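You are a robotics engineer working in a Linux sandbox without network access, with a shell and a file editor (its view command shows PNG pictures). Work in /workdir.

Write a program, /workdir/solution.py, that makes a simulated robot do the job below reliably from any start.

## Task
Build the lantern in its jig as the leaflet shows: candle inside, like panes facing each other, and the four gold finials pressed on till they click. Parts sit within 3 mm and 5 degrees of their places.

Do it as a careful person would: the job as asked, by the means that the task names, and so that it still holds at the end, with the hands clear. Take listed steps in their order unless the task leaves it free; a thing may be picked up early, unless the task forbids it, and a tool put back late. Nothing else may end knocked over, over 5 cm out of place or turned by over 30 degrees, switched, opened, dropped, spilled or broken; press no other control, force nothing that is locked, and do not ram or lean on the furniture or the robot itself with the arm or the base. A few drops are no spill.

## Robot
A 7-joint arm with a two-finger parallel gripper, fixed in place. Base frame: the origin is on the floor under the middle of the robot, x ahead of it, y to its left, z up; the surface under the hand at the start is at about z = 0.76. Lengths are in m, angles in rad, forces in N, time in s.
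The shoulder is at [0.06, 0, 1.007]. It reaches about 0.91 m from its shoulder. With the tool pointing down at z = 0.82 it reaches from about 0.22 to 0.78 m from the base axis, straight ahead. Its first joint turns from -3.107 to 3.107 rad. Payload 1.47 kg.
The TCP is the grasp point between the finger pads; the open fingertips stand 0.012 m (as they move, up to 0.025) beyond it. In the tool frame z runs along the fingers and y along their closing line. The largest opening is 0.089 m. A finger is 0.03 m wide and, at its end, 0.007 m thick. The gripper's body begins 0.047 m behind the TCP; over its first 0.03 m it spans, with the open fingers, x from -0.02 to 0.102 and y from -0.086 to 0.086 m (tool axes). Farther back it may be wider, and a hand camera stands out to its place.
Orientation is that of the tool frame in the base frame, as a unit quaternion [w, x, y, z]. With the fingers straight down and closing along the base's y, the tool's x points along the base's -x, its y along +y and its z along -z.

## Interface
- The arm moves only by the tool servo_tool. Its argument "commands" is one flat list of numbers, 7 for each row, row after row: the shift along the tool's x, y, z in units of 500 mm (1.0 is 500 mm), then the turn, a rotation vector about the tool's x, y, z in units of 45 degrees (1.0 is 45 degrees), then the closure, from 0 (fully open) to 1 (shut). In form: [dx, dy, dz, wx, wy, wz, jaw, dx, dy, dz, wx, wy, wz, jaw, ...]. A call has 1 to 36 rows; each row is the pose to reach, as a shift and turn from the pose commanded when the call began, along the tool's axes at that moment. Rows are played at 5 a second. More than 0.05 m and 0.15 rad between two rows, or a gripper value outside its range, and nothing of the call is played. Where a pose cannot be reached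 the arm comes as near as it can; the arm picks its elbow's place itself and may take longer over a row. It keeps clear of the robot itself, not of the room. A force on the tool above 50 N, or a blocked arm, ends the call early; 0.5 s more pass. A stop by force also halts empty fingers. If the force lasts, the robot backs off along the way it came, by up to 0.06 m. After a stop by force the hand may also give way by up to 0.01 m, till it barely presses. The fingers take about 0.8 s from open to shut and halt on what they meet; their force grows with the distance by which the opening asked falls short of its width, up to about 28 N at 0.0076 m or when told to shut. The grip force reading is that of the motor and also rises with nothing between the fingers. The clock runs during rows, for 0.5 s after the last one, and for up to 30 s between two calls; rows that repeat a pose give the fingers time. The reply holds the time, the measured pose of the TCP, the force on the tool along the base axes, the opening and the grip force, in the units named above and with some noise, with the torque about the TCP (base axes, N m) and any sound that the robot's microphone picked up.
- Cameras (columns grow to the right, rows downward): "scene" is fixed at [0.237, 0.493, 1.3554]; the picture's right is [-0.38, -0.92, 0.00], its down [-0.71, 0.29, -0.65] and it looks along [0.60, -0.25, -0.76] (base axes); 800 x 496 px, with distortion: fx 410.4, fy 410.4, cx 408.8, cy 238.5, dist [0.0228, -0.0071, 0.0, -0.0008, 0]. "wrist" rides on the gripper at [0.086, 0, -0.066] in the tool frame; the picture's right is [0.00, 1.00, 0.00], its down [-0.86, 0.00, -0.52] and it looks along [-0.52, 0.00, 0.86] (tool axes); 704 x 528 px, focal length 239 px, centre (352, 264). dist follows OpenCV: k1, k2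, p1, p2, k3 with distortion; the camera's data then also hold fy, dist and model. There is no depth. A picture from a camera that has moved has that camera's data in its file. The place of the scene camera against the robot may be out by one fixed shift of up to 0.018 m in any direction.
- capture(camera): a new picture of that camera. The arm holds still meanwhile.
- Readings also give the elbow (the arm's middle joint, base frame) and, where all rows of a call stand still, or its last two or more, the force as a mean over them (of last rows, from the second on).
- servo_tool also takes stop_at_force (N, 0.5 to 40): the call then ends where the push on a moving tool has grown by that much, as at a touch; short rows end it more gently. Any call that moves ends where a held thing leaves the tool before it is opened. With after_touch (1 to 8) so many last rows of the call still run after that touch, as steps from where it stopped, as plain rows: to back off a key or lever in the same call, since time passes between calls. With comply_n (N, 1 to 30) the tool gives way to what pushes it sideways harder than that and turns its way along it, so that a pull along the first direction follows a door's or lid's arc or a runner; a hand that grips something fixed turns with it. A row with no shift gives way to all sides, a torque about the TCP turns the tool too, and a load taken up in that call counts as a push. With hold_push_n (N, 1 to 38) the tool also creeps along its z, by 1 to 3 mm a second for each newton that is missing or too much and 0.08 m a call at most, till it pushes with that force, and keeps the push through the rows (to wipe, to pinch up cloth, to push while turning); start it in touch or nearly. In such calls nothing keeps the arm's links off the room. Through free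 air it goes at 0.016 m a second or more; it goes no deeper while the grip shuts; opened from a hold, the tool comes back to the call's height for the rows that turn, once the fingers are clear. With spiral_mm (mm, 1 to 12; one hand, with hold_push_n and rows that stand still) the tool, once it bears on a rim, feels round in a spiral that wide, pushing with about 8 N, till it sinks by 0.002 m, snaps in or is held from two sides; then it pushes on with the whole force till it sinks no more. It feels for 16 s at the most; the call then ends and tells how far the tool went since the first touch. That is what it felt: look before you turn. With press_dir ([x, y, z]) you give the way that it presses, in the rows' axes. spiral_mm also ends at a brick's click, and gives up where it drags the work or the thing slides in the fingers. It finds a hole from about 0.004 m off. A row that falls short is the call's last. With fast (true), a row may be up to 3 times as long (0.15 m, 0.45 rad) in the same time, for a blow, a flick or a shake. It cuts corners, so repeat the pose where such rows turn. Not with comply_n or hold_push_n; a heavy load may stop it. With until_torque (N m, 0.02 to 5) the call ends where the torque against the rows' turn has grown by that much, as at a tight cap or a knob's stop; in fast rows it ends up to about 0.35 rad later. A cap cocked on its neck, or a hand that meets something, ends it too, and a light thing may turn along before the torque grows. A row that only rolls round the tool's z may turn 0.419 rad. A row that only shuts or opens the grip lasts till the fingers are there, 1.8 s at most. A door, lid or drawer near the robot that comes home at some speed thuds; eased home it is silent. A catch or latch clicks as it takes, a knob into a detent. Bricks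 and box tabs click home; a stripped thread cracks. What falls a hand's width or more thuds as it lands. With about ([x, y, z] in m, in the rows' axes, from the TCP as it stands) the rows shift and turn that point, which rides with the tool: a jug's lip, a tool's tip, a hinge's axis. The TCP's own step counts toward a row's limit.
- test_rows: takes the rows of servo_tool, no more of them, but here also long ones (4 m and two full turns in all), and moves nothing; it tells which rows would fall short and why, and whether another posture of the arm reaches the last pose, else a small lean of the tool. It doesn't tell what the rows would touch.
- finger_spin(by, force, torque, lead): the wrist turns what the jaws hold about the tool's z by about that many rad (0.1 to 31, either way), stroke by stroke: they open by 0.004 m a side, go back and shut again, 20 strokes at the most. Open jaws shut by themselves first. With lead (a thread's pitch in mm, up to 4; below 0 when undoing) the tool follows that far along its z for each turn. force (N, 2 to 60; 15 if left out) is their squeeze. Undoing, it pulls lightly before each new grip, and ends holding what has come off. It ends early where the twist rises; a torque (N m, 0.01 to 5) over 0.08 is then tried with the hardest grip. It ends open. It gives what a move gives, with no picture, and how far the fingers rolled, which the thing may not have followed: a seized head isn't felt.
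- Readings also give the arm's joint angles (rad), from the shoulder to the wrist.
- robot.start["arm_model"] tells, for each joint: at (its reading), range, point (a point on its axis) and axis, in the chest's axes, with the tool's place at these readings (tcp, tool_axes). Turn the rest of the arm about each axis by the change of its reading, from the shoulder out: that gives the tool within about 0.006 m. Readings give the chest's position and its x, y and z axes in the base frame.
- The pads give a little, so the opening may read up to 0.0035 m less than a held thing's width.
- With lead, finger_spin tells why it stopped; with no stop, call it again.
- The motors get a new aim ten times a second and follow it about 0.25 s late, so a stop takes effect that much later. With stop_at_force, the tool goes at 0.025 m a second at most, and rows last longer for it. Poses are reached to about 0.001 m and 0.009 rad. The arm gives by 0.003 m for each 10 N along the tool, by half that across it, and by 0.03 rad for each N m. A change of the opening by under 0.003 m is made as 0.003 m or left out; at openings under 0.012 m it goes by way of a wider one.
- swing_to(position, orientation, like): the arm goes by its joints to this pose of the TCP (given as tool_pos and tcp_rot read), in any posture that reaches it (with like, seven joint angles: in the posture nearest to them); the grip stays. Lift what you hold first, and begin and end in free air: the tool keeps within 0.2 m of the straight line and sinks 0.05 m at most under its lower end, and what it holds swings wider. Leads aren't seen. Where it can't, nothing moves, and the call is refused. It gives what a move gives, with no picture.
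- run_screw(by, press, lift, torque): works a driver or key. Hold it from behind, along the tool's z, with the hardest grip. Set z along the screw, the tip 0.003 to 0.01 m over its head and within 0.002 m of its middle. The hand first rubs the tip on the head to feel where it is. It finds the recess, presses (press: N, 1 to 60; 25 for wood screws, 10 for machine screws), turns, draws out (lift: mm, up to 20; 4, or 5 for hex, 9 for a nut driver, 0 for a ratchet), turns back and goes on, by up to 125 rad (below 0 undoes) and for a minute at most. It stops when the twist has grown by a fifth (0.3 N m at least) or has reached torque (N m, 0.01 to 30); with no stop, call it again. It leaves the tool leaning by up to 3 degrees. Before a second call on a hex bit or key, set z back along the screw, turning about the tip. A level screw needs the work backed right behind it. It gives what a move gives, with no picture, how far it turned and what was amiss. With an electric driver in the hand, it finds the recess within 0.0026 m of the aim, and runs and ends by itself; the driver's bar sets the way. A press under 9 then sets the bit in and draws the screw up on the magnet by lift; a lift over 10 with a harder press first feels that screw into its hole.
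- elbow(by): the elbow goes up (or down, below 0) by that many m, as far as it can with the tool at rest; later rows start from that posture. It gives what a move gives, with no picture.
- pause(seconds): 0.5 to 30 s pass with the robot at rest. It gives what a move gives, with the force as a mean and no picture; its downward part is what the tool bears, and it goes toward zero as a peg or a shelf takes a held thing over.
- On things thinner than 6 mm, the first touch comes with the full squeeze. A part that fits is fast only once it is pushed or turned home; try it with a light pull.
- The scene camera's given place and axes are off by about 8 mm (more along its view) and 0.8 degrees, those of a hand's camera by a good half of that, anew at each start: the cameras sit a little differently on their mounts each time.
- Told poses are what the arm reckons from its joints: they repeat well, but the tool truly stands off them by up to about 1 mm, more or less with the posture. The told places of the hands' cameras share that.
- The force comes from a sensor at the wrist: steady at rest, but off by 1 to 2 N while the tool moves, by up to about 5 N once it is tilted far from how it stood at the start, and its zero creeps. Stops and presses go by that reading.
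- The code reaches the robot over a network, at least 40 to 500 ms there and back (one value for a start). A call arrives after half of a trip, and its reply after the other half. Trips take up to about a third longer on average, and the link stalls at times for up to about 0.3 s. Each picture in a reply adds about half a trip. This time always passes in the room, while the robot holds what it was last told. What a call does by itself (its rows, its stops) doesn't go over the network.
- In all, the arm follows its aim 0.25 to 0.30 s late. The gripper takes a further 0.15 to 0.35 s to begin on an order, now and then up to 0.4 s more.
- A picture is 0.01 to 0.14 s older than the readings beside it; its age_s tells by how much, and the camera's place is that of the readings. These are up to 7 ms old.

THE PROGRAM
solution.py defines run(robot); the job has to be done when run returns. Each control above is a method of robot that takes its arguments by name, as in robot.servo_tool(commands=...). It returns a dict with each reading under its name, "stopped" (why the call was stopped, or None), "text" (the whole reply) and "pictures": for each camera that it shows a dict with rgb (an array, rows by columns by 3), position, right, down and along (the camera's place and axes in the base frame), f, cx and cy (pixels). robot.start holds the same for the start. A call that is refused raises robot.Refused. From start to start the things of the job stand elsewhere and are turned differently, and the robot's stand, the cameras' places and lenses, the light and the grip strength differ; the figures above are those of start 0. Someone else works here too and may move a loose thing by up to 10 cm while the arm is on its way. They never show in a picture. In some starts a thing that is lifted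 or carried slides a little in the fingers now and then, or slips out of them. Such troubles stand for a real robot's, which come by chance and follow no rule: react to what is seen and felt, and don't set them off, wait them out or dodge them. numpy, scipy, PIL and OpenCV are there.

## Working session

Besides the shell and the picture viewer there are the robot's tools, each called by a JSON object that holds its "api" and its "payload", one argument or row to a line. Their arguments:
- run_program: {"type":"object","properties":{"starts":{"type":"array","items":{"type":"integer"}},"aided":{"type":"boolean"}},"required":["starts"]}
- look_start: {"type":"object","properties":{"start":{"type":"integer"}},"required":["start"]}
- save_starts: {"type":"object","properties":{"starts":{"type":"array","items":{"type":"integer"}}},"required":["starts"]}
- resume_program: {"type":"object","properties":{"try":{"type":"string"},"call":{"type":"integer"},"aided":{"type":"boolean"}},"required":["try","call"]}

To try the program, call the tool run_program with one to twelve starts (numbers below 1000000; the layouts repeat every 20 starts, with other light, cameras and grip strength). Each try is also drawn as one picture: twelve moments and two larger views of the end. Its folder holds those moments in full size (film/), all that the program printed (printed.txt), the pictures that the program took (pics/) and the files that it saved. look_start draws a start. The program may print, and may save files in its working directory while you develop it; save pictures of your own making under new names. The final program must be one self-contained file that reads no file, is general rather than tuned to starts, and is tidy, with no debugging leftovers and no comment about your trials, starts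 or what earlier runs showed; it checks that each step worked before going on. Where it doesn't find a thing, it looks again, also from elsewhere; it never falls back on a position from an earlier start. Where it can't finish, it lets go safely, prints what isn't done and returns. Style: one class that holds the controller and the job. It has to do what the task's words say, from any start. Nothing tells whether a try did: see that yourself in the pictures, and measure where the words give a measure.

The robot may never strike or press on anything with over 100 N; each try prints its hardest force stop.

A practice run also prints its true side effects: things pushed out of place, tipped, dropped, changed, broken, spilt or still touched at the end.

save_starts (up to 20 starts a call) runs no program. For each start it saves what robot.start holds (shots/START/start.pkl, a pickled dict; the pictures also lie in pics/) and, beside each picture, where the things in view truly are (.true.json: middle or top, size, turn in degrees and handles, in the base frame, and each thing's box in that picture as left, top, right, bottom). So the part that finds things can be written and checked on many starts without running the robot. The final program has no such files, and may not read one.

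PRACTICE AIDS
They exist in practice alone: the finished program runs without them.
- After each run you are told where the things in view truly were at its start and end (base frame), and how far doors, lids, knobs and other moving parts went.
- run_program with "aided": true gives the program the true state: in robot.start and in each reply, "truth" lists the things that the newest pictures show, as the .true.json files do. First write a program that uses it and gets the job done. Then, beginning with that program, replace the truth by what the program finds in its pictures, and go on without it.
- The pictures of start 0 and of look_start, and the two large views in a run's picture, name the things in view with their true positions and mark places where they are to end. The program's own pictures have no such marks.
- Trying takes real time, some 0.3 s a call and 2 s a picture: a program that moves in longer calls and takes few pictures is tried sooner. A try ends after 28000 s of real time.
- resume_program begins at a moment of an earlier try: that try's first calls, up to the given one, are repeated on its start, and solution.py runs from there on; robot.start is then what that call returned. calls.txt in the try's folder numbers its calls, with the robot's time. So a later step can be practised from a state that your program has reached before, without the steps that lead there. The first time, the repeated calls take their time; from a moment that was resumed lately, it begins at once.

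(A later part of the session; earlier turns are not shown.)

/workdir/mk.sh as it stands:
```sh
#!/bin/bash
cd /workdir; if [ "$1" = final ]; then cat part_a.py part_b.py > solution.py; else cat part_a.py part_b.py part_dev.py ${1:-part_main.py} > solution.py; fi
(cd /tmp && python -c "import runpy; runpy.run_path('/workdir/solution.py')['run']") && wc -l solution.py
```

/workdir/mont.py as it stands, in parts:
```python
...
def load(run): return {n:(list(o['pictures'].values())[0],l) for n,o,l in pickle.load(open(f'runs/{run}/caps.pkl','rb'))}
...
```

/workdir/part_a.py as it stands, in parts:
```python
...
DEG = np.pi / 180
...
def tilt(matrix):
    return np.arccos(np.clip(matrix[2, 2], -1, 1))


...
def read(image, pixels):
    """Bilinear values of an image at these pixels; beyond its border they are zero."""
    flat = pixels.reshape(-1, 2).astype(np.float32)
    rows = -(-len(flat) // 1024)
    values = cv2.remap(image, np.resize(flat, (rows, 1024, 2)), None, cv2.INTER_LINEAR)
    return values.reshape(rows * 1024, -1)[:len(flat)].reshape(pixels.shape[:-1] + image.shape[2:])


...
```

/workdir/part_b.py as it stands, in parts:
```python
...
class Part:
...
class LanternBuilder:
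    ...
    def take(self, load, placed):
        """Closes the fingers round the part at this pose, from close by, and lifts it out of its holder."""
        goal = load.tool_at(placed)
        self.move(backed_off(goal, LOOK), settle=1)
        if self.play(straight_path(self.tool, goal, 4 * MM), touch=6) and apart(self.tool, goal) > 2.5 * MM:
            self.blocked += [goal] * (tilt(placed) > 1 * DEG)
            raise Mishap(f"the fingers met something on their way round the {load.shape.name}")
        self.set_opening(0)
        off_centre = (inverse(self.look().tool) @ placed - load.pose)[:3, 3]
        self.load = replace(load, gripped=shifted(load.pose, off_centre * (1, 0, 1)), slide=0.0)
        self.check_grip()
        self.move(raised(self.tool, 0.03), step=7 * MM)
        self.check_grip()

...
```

```bash
cd /workdir && sed -n '421,$p' part_b.py; cat part_main.py; cat part_res.py
```

```text
        """Brings the load to this height right over its seat. Returns the seat as last seen."""
        for _ in range(4):
            site = self.sight(self.watch_load())
            wanted = site @ pose((*nudge, height))
            error = inverse(wanted) @ self.carried().pose
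            self.move(self.load.tool_at(wanted), step=0.01, settle=1)
            if np.linalg.norm(error[:2, 3]) < 1 * MM and np.linalg.norm(rotvec(error)) < 1 * DEG:
                break
        return site

    def height_over(self, site):
        return self.carried().pose[2, 3] - site[2, 3]

    def descend(self, site, height, step):
        """Lowers the load to this height over the site. Tells whether it touched something on the way."""
        left = self.height_over(site) - height
        return left > 1 * MM and self.lower(left, touch=5, step=step)

    def feed_pane(self, site):
        """Jiggles a pane into its grooves and feeds it down."""
        if not self.descend(site, self.load.shape.entry - 12 * MM, 1 * MM):
            self.play([shifted(self.tool, aside * site[:3, 1]) for aside in JIGGLE])
            self.descend(site, -10 * MM, 3 * MM)

    def insert(self, nudges):
        """Lowers the load into its seat by touch; where it is held up, tries again with the next of the nudges."""
        shape, seat = self.load.shape, self.load.seat
        hover = shape.entry + shape.hover
        self.cross(self.load.tool_at(raised(seat, hover)))
        self.move(self.tool, settle=1)
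        self.watch_load()
        self.descend(seat, hover, 4 * MM)
        for nudge in nudges:
            self.move(raised(self.tool, hover - self.height_over(seat)), step=0.01, settle=1)
            site = self.line_up(nudge, hover)
            if shape in PANES:
                self.feed_pane(site)
            else:
                self.descend(site, -10 * MM, 1 * MM)
            if self.height_over(site) > shape.leeway:
                self.watch_load()
            if self.height_over(site) <= shape.leeway:
                return Part(shape, site)
        raise GiveUp(f"the {shape.name} does not go into its place")

    def release(self):
        self.load = None
        self.set_opening(self.reading["grip_width"] + 0.75 * PLAY)
        self.move(raised(self.tool, LOOK), settle=2)

    def wedges(self, pane):
        """Looks from above whether the pane has missed a groove, so that a post beside it leans."""
        self.travel(hand(carry(self.foot, (-0.06, 0, 0.175)), heading(self.foot), 20 * DEG))
        view = self.view(self.look(), [part for part in self.built if part.shape in PANES] + [pane])
        posts = [part.pose for part in self.built if part.shape is POST and apart(part.pose, pane.pose) < 0.06]
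        return any(tilt(climb([view], POST, post, (0, 0, 0, 2 * DEG, 2 * DEG, 0))) > 2.4 * DEG for post in posts)

    def shows(self, part):
        """Whether a picture from here shows the part at its place."""
        shape = part.shape
        view = self.view(self.look(), [other for other in self.built if other.shape is POST and shape in PANES])
        fit = fit_shape([view], shape, part.pose, standing_spread(shape, 2 * MM), reaches=(5, 2))
        error = inverse(part.pose) @ fit.pose
        return (fit.share > (0.6 if shape is FRAME else 0.3)
                and np.linalg.norm(error[:3, 3]) < 3.5 * MM and abs(heading(error)) < 4 * DEG)

    def confirm(self, part):
        """Looks for the part at its place, if need be from two more sides."""
        if self.shows(part):
            return True
        for sideways in (0.07, -0.07):
            self.travel(at_height(hand(part.pose[:3, 3] + (-0.03, sideways, 0), 0), self.safe_level(0.06)))
            if self.shows(part):
                return True
        return False

    def put_in(self):
        """Inserts the load and lets go. A pane that turns out to be wedged is drawn out and inserted again."""
        nudges = iter(NUDGES)
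        while True:
            source, part = self.load.source, self.insert(nudges)
            self.release()
            if part.shape not in PANES or not self.wedges(part):
                break
            load = self.plan(part, part.pose)
            if not load:
                raise GiveUp("a pane is wedged beside its groove")
            self.opening = opening_for(load.width)
            self.travel(raised(load.tool_at(load.source), LOOK))
            self.take(replace(load, source=source), load.source)
            self.move(raised(self.tool, part.shape.entry), step=0.01)
        if not self.confirm(part):
            raise Mishap(f"the {part.shape.name} does not show in its place")
        return part

    def press_home(self, finial, clicks):
        """Presses a finial down with the shut fingertips till there have been more than so many clicks."""
        tip = finial.solids[0][:, 2].max() + finger_reach(0)
        above = at_height(hand(finial.pose[:3, 3], bearing(self.tool)), tip + 8 * MM)
        self.set_opening(0)
        self.move(at_height(above, self.tool[2, 3]))
        self.move(above)
        if not self.lower(14 * MM, touch=3):
            raise Mishap("the finial is not on its pin")
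        free = self.reading["wrist_force"][2]
        for depth in (6 * MM,) + (2 * MM,) * 9:
            if self.clicks > clicks or self.reading["wrist_force"][2] - free > 32:
                break
            self.move(raised(self.tool, -depth), step=1 * MM)
        self.move(above, step=5 * MM)
        if self.clicks == clicks:
            raise GiveUp("a finial does not click")

    # ------------------------------------------------------------------------------------------ the steps

    def mount(self, shape, place):
        """Fetches a part of this shape and puts it in its place on the foot."""
        part, clicks = Part(shape, self.foot @ place), self.clicks
        for attempt in range(6):
            try:
                if not self.load and not (attempt and self.confirm(part)):  # a lost part may have fallen into place
                    self.pick(shape, part.pose)
                if self.load:
                    part = self.put_in()
                if shape is FINIAL:
                    self.press_home(part, clicks)
                self.built.append(part)
                return
            except Mishap as mishap:
                print(f"Trying again: {mishap}.")
                self.recover()
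        raise GiveUp(f"the {shape.name} went wrong again and again")

    def recover(self):
        """Takes the hand up after a mishap; fingers that do not hold their load as they should let go first."""
        if self.load and not self.grips():
            self.set_opening(max(self.reading["grip_width"], self.load.width) + 0.75 * PLAY)
            self.load = None
        self.cross(self.tool)

    def let_go(self):
        """Puts back what the fingers still hold and takes the hand up."""
        if self.load:
            self.cross(self.load.tool_at(self.load.source))
            self.descend(self.load.source, -0.03, 2 * MM)
            self.release()
        self.move(raised(self.overhead(self.tool, self.tool), 0.03))

    def build(self):
        troubles = GiveUp, Mishap, self.robot.Refused
        try:
            self.find_foot()
            self.list_parts()
            while self.steps_left:
                self.mount(*self.steps_left[0])
                self.steps_left.pop(0)
            print("The lantern is built.")
        except troubles as trouble:
            print(f"Stopped: {trouble}. Not done: {', '.join(shape.name for shape, _ in self.steps_left)}.")
        try:
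            self.let_go()
        except troubles as trouble:
            print(f"The hand could not be taken clear: {trouble}.")


def run(robot):
    LanternBuilder(robot).build()
def _main(b): b.build()
import os; WHICH=tuple(int(k) for k in np.random.default_rng(int.from_bytes(os.urandom(4),'little')).choice(14,5,replace=False,p=np.array([2,1,1,1,1,2,2,2,2,3,1,1,1,1])/21))
import os as _os
_R = np.random.default_rng(int.from_bytes(_os.urandom(4), 'little'))
_DROP = {'n': 0, 'which': set()}
_cross = LanternBuilder.cross
def _dcross(b, goal):
    step = 14 - len(b.steps_left)
    if b.load and step in _DROP['which'] and apart(goal, b.tool) > .02:
        _DROP['which'].discard(step)
        a, z = b.overhead(b.tool, goal), b.overhead(goal, b.tool)
        path = straight_path(b.tool, a, .04) + straight_path(a, z, .04)
        k = int(_R.integers(2, len(path) + 1)); b.play(path[:k]); keep = b.opening
        b.opening = b.load.width + .008; b.play([b.tool] * 8); b.opening = 0; b.play([b.tool] * 4)
        _log(f'DROP step {step} {b.load.shape.name} at {carry(inverse(b.foot), b.tool[:3, 3]) * 1e3}')
        b.check_grip()
    _cross(b, goal)
LanternBuilder.cross = _dcross
_mount = LanternBuilder.mount
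def _dmount(b, shape, place):
    dropped = (14 - len(b.steps_left)) in _DROP['which']
    try:
        _mount(b, shape, place)
        if dropped: _log('RESULT ok', shape.name)
    except GiveUp as e:
        _log('RESULT fail', shape.name, e)
        if b.load: b.let_go()
        if shape is FRAME or (shape is POST and len(b.steps_left) == 10): raise
        b.steps_left = b.steps_left
LanternBuilder.mount = _dmount
def _main(b):
    _DROP['which'] = set(WHICH); b.steps_left = list(STEPS)
    pop = b.steps_left
    try:
        b.find_foot(); b.list_parts()
        while b.steps_left and _DROP['which']:
            b.mount(*b.steps_left[0]); b.steps_left.pop(0)
    except (GiveUp, Mishap) as e: print('stop', e)
```

```bash
cd /workdir && sed -n 330,395p part_a.py; cat part_dev.py; grep -h "RESULT\|DROP" runs/023_start*/log.txt | head -100
```

```text
def clear_view(picture, solids=(), margin=3):
    """A mask of the pixels that neither the gripper nor these convex solids (base frame) cover."""
    height, width = picture.rgb.shape[:2]
    mask = np.zeros((height, width), np.uint8)
    mask[3:int(0.9 * height), 3:width - 3] = 1
    for solid in [carry(picture.tool, piece) for piece in finger_solids(picture.opening)] + list(solids):
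        paint(mask, picture, solid, 0)
    return cv2.erode(mask, np.ones((2 * margin + 1,) * 2, np.uint8)).astype(np.float32)


def coverage(views, shape, poses):
    """For each pose, how much more of the shape's colour than of other colours its body would cover."""
    scores = np.zeros(len(poses))
    for picture, mask in views:
        evidence = (tint(picture, shape.colour) - 0.4) * mask
        for index, placed in enumerate(poses):
            body = np.zeros(mask.shape, np.uint8)
            for solid, value in zip(shape.solids, (1, 0)):
                paint(body, picture, carry(placed, solid), value)
            scores[index] += cv2.mean(evidence, body)[0] * cv2.countNonZero(body)
    return scores


def climb(views, shape, guess, strides, pivot=(0, 0, 0)):
    """The pose of best coverage near the guess; strides are the first steps along and about the shape's axes."""
    moves = np.array([sign * move for move in np.diag(strides) if move.any() for sign in (1, -1)])
    placed = guess
    for scale in (1, 0.5, 0.25):
        steps = [np.eye(4)] + [pose(pivot) @ pose(move[:3], move[3:]) @ inverse(pose(pivot)) for move in scale * moves]
        for _ in range(12):
            best = coverage(views, shape, [placed @ step for step in steps]).argmax()
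            placed = placed @ steps[best]
            if best == 0:
                break
    return placed


def outline(picture, placed, solid):
    """Points of a convex solid that lie on its outline in the picture, with the outline's outward normals."""
    pixels = project(picture, carry(placed, solid))
    order = cv2.convexHull(pixels.astype(np.float32), returnPoints=False).ravel()
    points, normals, run = [], [], 0.0
    for a, b in zip(order, np.roll(order, -1)):
        edge = pixels[b] - pixels[a]
        length = np.linalg.norm(edge)
        run += length
        if run < 2 or length < 0.3:
            continue
        run, count = 0.0, int(np.clip(length / 2, 1, 14))
        normal = np.array([edge[1], -edge[0]]) / length
        normal *= np.sign(normal @ (pixels[a] - pixels.mean(0)))
        points += [solid[a] + (solid[b] - solid[a]) * (k + 1) / (count + 1) for k in range(count)]
        normals += [normal] * count
    return np.reshape(points, (-1, 3)), np.reshape(normals, (-1, 2))


def rim_normals(picture, placed, rim):
    points, outward = rim[:, :3], rim[:, 3:]
    pixels = project(picture, carry(placed, points))
    along = project(picture, carry(placed, points + 0.1 * MM * np.cross(outward, (0, 0, 1)))) - pixels
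    across = project(picture, carry(placed, points + 0.1 * MM * outward)) - pixels
    normals = unit(along[:, ::-1] * (1, -1))
    return normals * np.sign((normals * across).sum(1, keepdims=True))



# ================================================================= DEV ONLY
import pickle as _pk, time as _time, traceback as _tb
_LOG = open('log.txt', 'w')
def _log(*a):
    print(*a, file=_LOG); _LOG.flush()
np.set_printoptions(precision=1, suppress=True, linewidth=200)
class _Rec:
    def __init__(s, robot):
        s.r = robot; s.start = robot.start; s.Refused = robot.Refused; s.calls = []; s.truth = robot.start.get('truth'); s.t = 0; s.pic = 0; s.states = []
    def __getattr__(s, name):
        def call(**kw):
            o = getattr(s.r, name)(**kw)
            if name == 'capture':
                s.truth = o.get('truth'); s.pic = len(s.calls) + 1
            light = dict(o); light['pictures'] = {c: {k: v for k, v in d.items() if k != 'rgb'} for c, d in (o.get('pictures') or {}).items()}
            s.calls.append((name, kw, light)); s.t = o.get('t', s.t)
            if o.get('heard') or (o.get('stopped') and 'as was asked' not in o['stopped']):
                _log('   !!!', len(s.calls), o.get('heard'), o.get('stopped'), o.get('tool_pos'), o.get('wrist_force'))
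            return o
        return call
_OFF = {'candle': .032, 'post': .0525, 'pink pane': .048, 'blue pane': .048, 'top frame': .022, 'finial': .0105}
def _err(b, shape, P):
    T = [t for t in (b.robot.truth or []) if all(w in t['name'] for w in shape.name.split())]
    if not T: return ''
    c = carry(P, (0, 0, _OFF[shape.name])); t = min(T, key=lambda t: np.linalg.norm(t['centre'] - c))
    return f"ERR {(c - t['centre']) * 1e3} true yaw {t['yaw']} tilt {t['tilt']}"
def _ps(P): return f"{P[:3, 3] * 1e3} {rotvec(P) / DEG}"
_fit = fit_shape
def fit_shape(views, shape, guess, spread, *a, **k):
    r = _fit(views, shape, guess, spread, *a, **k)
    if len(views) == 1 and k.get('reaches', a[1] if len(a) > 1 else None): _log(f'      fit {shape.name} d {_ps(inverse(guess) @ r.pose)} n {r.matched} s {r.share:.2f}')
    return r
_ff = fit_fallen
def fit_fallen(*a):
    r = _ff(*a); _log(f'      fallen n {r.matched} s {r.share:.2f} tilt {tilt(r.pose) / DEG:.0f}'); return r
_fc = fit_camera
def fit_camera(p, f):
    r = _fc(p, f); _log('   cam', _ps(r[0]), 'foot', _ps(r[1]), 'from', _ps(f), r[2]); return r
def _state(b):
    P = lambda L: [(p.shape.name, p.pose) for p in L]
    return dict(correction=b.correction, foot=b.foot, white=b.white, loose=P(b.loose), built=P(b.built), left=len(b.steps_left), opening=b.opening)
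def _wrap(name, after, keep=False):
    f = getattr(LanternBuilder, name)
    def g(b, *a, **k):
        if keep: b.robot.states.append((name, len(b.robot.calls), _state(b), [getattr(x, 'name', None) or (x if isinstance(x, np.ndarray) else (x.shape.name, x.pose)) for x in a]))
        t = _time.process_time(); r = f(b, *a, **k); t = _time.process_time() - t
        try: _log(f'[{len(b.robot.calls)} t{b.robot.t:.0f} p{b.robot.pic}] {name}', after(b, r, *a), f'cpu {t:.0f}' if t > 3 else '')
        except Exception: _log(_tb.format_exc())
        return r
    setattr(LanternBuilder, name, g)
def _pl(b, L, part, seat):
    if not L: return f'==== {part.shape.name} NO PLAN'
    a, z = L.tool_at(L.source), L.tool_at(L.seat)
    return f'==== {part.shape.name} lean {np.arcsin(np.clip(z[2, 0], -1, 1)) / DEG:.0f} pick {bearing(a) / DEG:.0f} place {bearing(z) / DEG:.0f}' + (f' FALLEN pick tilt {180 - tilt(a) / DEG:.0f} w {L.width * 1e3:.0f} tcp {inverse(L.gripped)[:3, 3] * 1e3}' if part.fallen else '')
_wrap('list_parts', lambda b, r, *a: ''.join(f'\n     {p.shape.name} {_ps(inverse(b.foot) @ p.pose)} {_err(b, p.shape, p.pose)}' for p in b.loose))
_wrap('plan', _pl, True)
_wrap('search', lambda b, r, *a: '', True)
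_wrap('examine', lambda b, r, sh, spot: f'{r} spot {carry(inverse(b.foot), spot) * 1e3} ' + (f'tilt {tilt(b.loose[-1].pose) / DEG:.0f} {_err(b, sh, b.loose[-1].pose)}' if r else _err(b, sh, pose(spot - sh.middle))), True)
_wrap('measure', lambda b, r, L: f"{_err(b, L.shape, r)} joints {b.reading['joint angles']}")
_wrap('measure_fallen', lambda b, r, L: f"{_err(b, L.shape, r)} joints {b.reading['joint angles']}")
_wrap('take', lambda b, r, *a: f"w {b.reading['grip_width']}")
_wrap('watch_load', lambda b, r: f"slide {b.load.slide * 1e3:.0f} {_ps(b.load.pose @ pose(turn=(np.pi, 0, 0)))} {_err(b, b.load.shape, b.carried().pose)}")
_wrap('descend', lambda b, r, site, h, st: f"h {b.height_over(site) * 1e3:.1f} F {b.reading['wrist_force']} T {b.reading['torque']}" + (' STUCK' if r and b.height_over(site) > .0035 else ''))
_wrap('wedges', lambda b, r, *a: f'{r} true tilts ' + str([t['tilt'] for t in (b.robot.truth or []) if 'post' in t['name']]))
_wrap('recover', lambda b, r, *a: '')
_wrap('shows', lambda b, r, part: f"{r} {_err(b, part.shape, part.pose)}")
_wrap('press_home', lambda b, r, *a: '')
_wrap('let_go', lambda b, r, *a: '')
_print = print
def print(*a, **k):
    _print(*a, **k)
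    if 'file' not in k: _log('>>>', *a)
def run(robot):
    rec = _Rec(robot); t = _time.time()
    try: _main(LanternBuilder(rec))
    finally:
        _pk.dump(rec.calls, open('calls.pkl', 'wb')); _pk.dump(rec.states, open('states.pkl', 'wb')); print('calls', len(rec.calls), 't', rec.t, 'real', round(_time.time() - t))
DROP step 3 post at [-41.3  67.  261.2]
RESULT ok post
RESULT fail post the post cannot be taken as it lies
DROP step 0 candle at [-60.1 140.5 203. ]
RESULT ok candle
DROP step 5 pink pane at [ 63.7 -84.  243.3]
RESULT ok pink pane
RESULT ok blue pane
DROP step 0 candle at [  0.3   0.  203. ]
RESULT ok candle
DROP step 3 post at [ 40.2 295.2 223. ]
RESULT ok post
DROP step 7 blue pane at [  6.7 -67.  243.3]
RESULT fail blue pane the blue pane cannot be taken as it lies
DROP step 9 top frame at [ 36.4 140.3 203. ]
RESULT ok top frame
DROP step 11 finial at [ -50.1 -263.5  229. ]
DROP step 4 post at [ 23.5 290.  237.4]
RESULT ok post
DROP step 5 pink pane at [ 44.8 -35.1 242.7]
RESULT ok pink pane
DROP step 8 pink pane at [  75.3 -168.2  243.4]
RESULT fail pink pane the pink pane cannot be taken as it lies
DROP step 9 top frame at [ 44.9 175.4 128.8]
RESULT ok top frame
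DROP step 12 finial at [ -48.4 -264.3  155.8]
RESULT ok finial
DROP step 0 candle at [-74.9 175.3 163.2]
RESULT ok candle
DROP step 1 post at [ -9.3 219.  261.2]
RESULT ok post
DROP step 5 pink pane at [ 53.2 -28.3 243.5]
DROP step 0 candle at [-71.1 116.3 203. ]
RESULT ok candle
DROP step 4 post at [ -7.7 139.9 262.3]
RESULT fail post the post cannot be taken as it lies
DROP step 1 post at [ 10.1 161.9 261.5]
RESULT ok post
DROP step 2 post at [ 47.7 -48.  261.7]
RESULT ok post
DROP step 5 pink pane at [  28.  -212.4  243. ]
RESULT ok pink pane
DROP step 7 blue pane at [  79.8 -295.6  204.5]
RESULT ok blue pane
DROP step 3 post at [-48.2  48.  262.2]
RESULT ok post
DROP step 6 blue pane at [  3.2  13.7 242.6]
RESULT ok blue pane
DROP step 7 blue pane at [  80.6 -295.3  192.8]
RESULT ok blue pane
DROP step 11 finial at [ -48.9 -201.9  229. ]
RESULT ok finial
DROP step 12 finial at [ -48.6 -185.9  229. ]
```

```bash
cd /workdir && python - <<'E'
s=open('part_b.py').read()
s=s.replace("""            self.blocked += [goal] * (tilt(placed) > 1 * DEG)
""","""            if Part(load.shape, placed).fallen:
                self.blocked.append(goal)
""")
open('part_b.py','w').write(s)
E
cp part_a.py part_a_v7.py; cp part_b.py part_b_v7.py
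./mk.sh final; awk 'length>120' solution.py | wc -l; python -m pyflakes solution.py 2>/dev/null; for s in 78 80 82 83 85; do echo "== $s"; grep -n "DROP\|RESULT\|plan\|examine\|>>>\|!!!" runs/023_start$s/log.txt | cut -c1-220 | tail -32; done
```

```text
1262 solution.py
0
== 78
17:[40 t68 p40] plan ==== candle lean 0 pick 0 place 0 
32:[63 t127 p63] plan ==== post lean 0 pick -90 place 0 
44:[85 t176 p85] plan ==== post lean 0 pick -0 place 0 
59:[109 t226 p109] plan ==== post lean 0 pick -91 place 0 
62:   !!! 120 thud None [0.4782, 0.1368, 1.0818] [-0.7, 0.2, 0.0]
63:DROP step 3 post at [-41.3  67.  261.2]
64:>>> Trying again: the post is not in the fingers.
73:[160 t316 p160] examine True spot [-31.7 154.3 -12.6] tilt 91 ERR [-0.   0.2 -0.4] true yaw 2.0 tilt 90 
75:[160 t316 p160] plan ==== post NO PLAN 
76:[160 t316 p160] plan ==== post lean 10 pick -0 place 0 
88:RESULT ok post
89:[182 t366 p182] plan ==== post NO PLAN 
90:RESULT fail post the post cannot be taken as it lies
91:>>> stop the post cannot be taken as it lies
92:>>> calls 182 t 365.7 real 315
== 80
67:[147 t245 p147] plan ==== post lean 0 pick -90 place -0 
79:RESULT ok post
80:[170 t291 p170] plan ==== post lean 0 pick -1 place -0 
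95:[194 t334 p194] plan ==== pink pane lean 0 pick -90 place 90 
109:[223 t395 p223] plan ==== blue pane lean 0 pick -90 place -0 
123:[251 t451 p251] plan ==== blue pane lean 0 pick -90 place -0 
126:   !!! 262 thud None [0.4267, 0.0028, 1.0635] [-0.2, 0.7, 0.0]
127:DROP step 7 blue pane at [  6.7 -67.  243.3]
128:>>> Trying again: the blue pane is not in the fingers.
137:[302 t527 p302] examine True spot [   5.5 -130.7   -2.3] tilt 69 ERR [-0.3  0.2  0.6] true yaw 2.0 tilt 69 
139:[302 t527 p302] plan ==== blue pane NO PLAN 
140:[302 t527 p302] plan ==== blue pane NO PLAN 
141:RESULT fail blue pane the blue pane cannot be taken as it lies
142:[302 t527 p302] plan ==== pink pane lean 0 pick -90 place 90 
156:[331 t590 p331] plan ==== top frame lean 0 pick 90 place 90 
159:   !!! 342 thud None [0.4563, 0.2106, 1.024] [-0.2, 0.2, -0.1]
160:DROP step 9 top frame at [ 36.4 140.3 203. ]
161:>>> Trying again: the top frame is not in the fingers.
170:[382 t671 p382] examine True spot [ 37.3 140.7 -10. ] tilt 0 ERR [ 0.1  0.4 -1. ] true yaw -90.0 tilt 0 
172:[382 t671 p382] plan ==== top frame lean 0 pick 90 place 90 
184:RESULT ok top frame
185:[403 t705 p403] plan ==== finial NO PLAN 
186:[403 t705 p403] plan ==== finial lean 0 pick 90 place -0 
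198:   !!! 431 snap None [0.4703, 0.1186, 0.9756] [-1.6, 0.0, 14.4]
200:[432 t756 p424] plan ==== finial NO PLAN 
201:[432 t756 p424] plan ==== finial lean 0 pick -0 place -0 
204:   !!! 443 thud None [0.3692, -0.193, 1.0496] [-0.5, 0.5, 0.3]
205:DROP step 11 finial at [ -50.1 -263.5  229. ]
206:>>> Trying again: the finial is not in the fingers.
215:[483 t831 p483] examine True spot [  -5.6 -240.   -12. ] tilt 98 ERR [-0.   0.2 -0.1] true yaw -26.0 tilt 90 cpu 3
217:[484 t831 p483] plan ==== finial lean -90 pick 62 place -30 FALLEN pick tilt 8 w 18 tcp [20.3  0.  16. ] 
220:>>> calls 490 t 845.7 real 847
== 82
17:[43 t74 p40] plan ==== candle lean 0 pick -0 place -0 
20:   !!! 53 thud None [0.3957, 0.0952, 0.9844] [0.1, -0.1, 0.4]
21:DROP step 0 candle at [-74.9 175.3 163.2]
22:>>> Trying again: the candle is not in the fingers.
31:[94 t146 p94] examine True spot [-74.3 175.4   1. ] tilt 0 ERR [ 0.9 -0.4 -1.8] true yaw -90.0 tilt 0 cpu 3
33:[94 t146 p94] plan ==== candle lean 0 pick -9 place -0 
45:RESULT ok candle
46:[116 t192 p116] plan ==== post lean 0 pick -90 place -0 
49:   !!! 127 thud None [0.4602, 0.1382, 1.0821] [0.0, 0.2, 0.3]
50:DROP step 1 post at [ -9.3 219.  261.2]
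51:>>> Trying again: the post is not in the fingers.
60:[167 t268 p167] examine True spot [-76.  248.1 -12.2] tilt 90 ERR [ 0.7  0.1 -0.1] true yaw 43.0 tilt 90 
62:[168 t268 p167] plan ==== post lean 75 pick 133 place -0 FALLEN pick tilt 15 w 16 tcp [-23.5   0.   92.3] 
78:RESULT ok post
79:[197 t330 p193] plan ==== post lean 0 pick 0 place -0 
94:[220 t372 p220] plan ==== post lean 0 pick -90 place -0 
109:[244 t418 p244] plan ==== post lean 0 pick -0 place -0 
121:[266 t462 p266] plan ==== pink pane lean 0 pick -90 place 90 
124:DROP step 5 pink pane at [ 53.2 -28.3 243.5]
125:>>> Trying again: the pink pane is not in the fingers.
134:[318 t543 p318] examine True spot [153.7 124.5 -32.1] tilt 62 ERR [ 0.5  0.3 -0.8] true yaw -90.0 tilt 118 
136:[319 t543 p318] plan ==== pink pane lean -45 pick 0 place -0 FALLEN pick tilt 17 w 86 tcp [ 0.  11.2 80. ] 
139:>>> calls 325 t 557.8 real 518
== 83
17:[40 t66 p40] plan ==== candle lean 0 pick 0 place 0 
18:>>> Trying again: the candle is not where it was.
27:[82 t145 p82] examine True spot [-71.1 116.8   1. ] tilt 0 ERR [-0.3 -0.9 -1.5] true yaw -89.0 tilt 0 
29:[82 t145 p82] plan ==== candle lean 0 pick 88 place 0 
32:   !!! 93 thud None [0.3494, 0.1358, 1.0243] [0.2, 0.0, -0.4]
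33:DROP step 0 candle at [-71.1 116.3 203. ]
34:>>> Trying again: the candle is not in the fingers.
43:[133 t234 p133] examine True spot [-70.4 116.4   1. ] tilt 0 ERR [ 0.3 -0.2 -0.9] true yaw -86.0 tilt 0 
45:[133 t234 p133] plan ==== candle lean 0 pick 85 place 0 
60:RESULT ok candle
61:[157 t285 p157] plan ==== post lean 0 pick 90 place 0 
73:[179 t334 p179] plan ==== post lean 0 pick -0 place 0 
88:[203 t384 p203] plan ==== post lean 0 pick -90 place 0 
100:[225 t432 p225] plan ==== post lean 0 pick 0 place 0 
103:   !!! 236 thud None [0.4129, 0.1595, 1.0827] [0.4, 0.4, -0.6]
104:DROP step 4 post at [ -7.7 139.9 262.3]
105:>>> Trying again: the post is not in the fingers.
114:[276 t518 p276] examine True spot [-97.5 147.6 -13.7] tilt 90 ERR [-0.3  0.4 -0.7] true yaw 173.0 tilt 90 
116:[304 t518 p276] plan ==== post NO PLAN 
117:RESULT fail post the post cannot be taken as it lies
118:>>> stop the post cannot be taken as it lies
119:>>> calls 304 t 517.5 real 496
== 85
133:   !!! 287 thud None [0.5226, -0.0163, 1.0629] [0.2, 0.1, 0.0]
134:DROP step 6 blue pane at [  3.2  13.7 242.6]
135:>>> Trying again: the blue pane is not in the fingers.
144:[325 t562 p325] examine True spot [-8.9 24.2 72.2] tilt 5 ERR [ 0.2 -0.4 -1.3] true yaw -18.0 tilt 5 
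146:[326 t562 p325] plan ==== blue pane lean 0 pick -18 place -0 FALLEN pick tilt 5 w 3 tcp [ 0.   0.  98.7] 
161:RESULT ok blue pane
162:[353 t620 p353] plan ==== blue pane lean 0 pick -90 place -0 
165:   !!! 364 thud None [0.5997, -0.3259, 1.0132] [0.5, 0.3, -0.2]
166:DROP step 7 blue pane at [  80.6 -295.3  192.8]
167:>>> Trying again: the blue pane is not in the fingers.
176:[405 t698 p405] examine True spot [  80.2 -298.9   26. ] tilt 0 ERR [-0.5 -0.6 -1.1] true yaw -90.0 tilt 0 
178:[405 t698 p405] plan ==== blue pane lean 0 pick -90 place -0 
192:RESULT ok blue pane
193:[433 t759 p433] plan ==== pink pane lean 0 pick -90 place 90 
210:[464 t825 p464] plan ==== top frame lean 0 pick 90 place 90 
225:[487 t864 p487] plan ==== finial lean 0 pick -0 place -0 
240:   !!! 518 snap None [0.57, 0.0173, 0.9756] [-0.5, 0.0, 15.0]
242:[519 t920 p510] plan ==== finial lean 0 pick -0 place -0 
245:   !!! 530 thud None [0.4702, -0.2327, 1.0486] [0.5, 0.3, -0.3]
246:DROP step 11 finial at [ -48.9 -201.9  229. ]
247:>>> Trying again: the finial is not in the fingers.
256:[570 t996 p570] examine True spot [ -50.2 -202.5   -2.5] tilt 0 ERR [-0.3 -1.1 -1.3] true yaw -65.0 tilt 0 cpu 3
258:[570 t996 p570] plan ==== finial lean 0 pick 2 place -0 
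273:   !!! 601 snap None [0.5701, -0.079, 0.9756] [-0.5, 0.4, 16.2]
275:RESULT ok finial
276:[602 t1054 p593] plan ==== finial lean 0 pick -0 place -0 
279:   !!! 613 thud None [0.4704, -0.2159, 1.0487] [0.2, -0.2, -0.1]
280:DROP step 12 finial at [ -48.6 -185.9  229. ]
281:>>> Trying again: the finial is not in the fingers.
290:[653 t1130 p653] examine True spot [ -50.6 -180.8   -2.5] tilt 0 ERR [ 0.1 -0.4 -1.7] true yaw -90.0 tilt 0 
292:[653 t1130 p653] plan ==== finial lean 0 pick -1 place -0 
294:>>> calls 659 t 1145.2 real 1068
```

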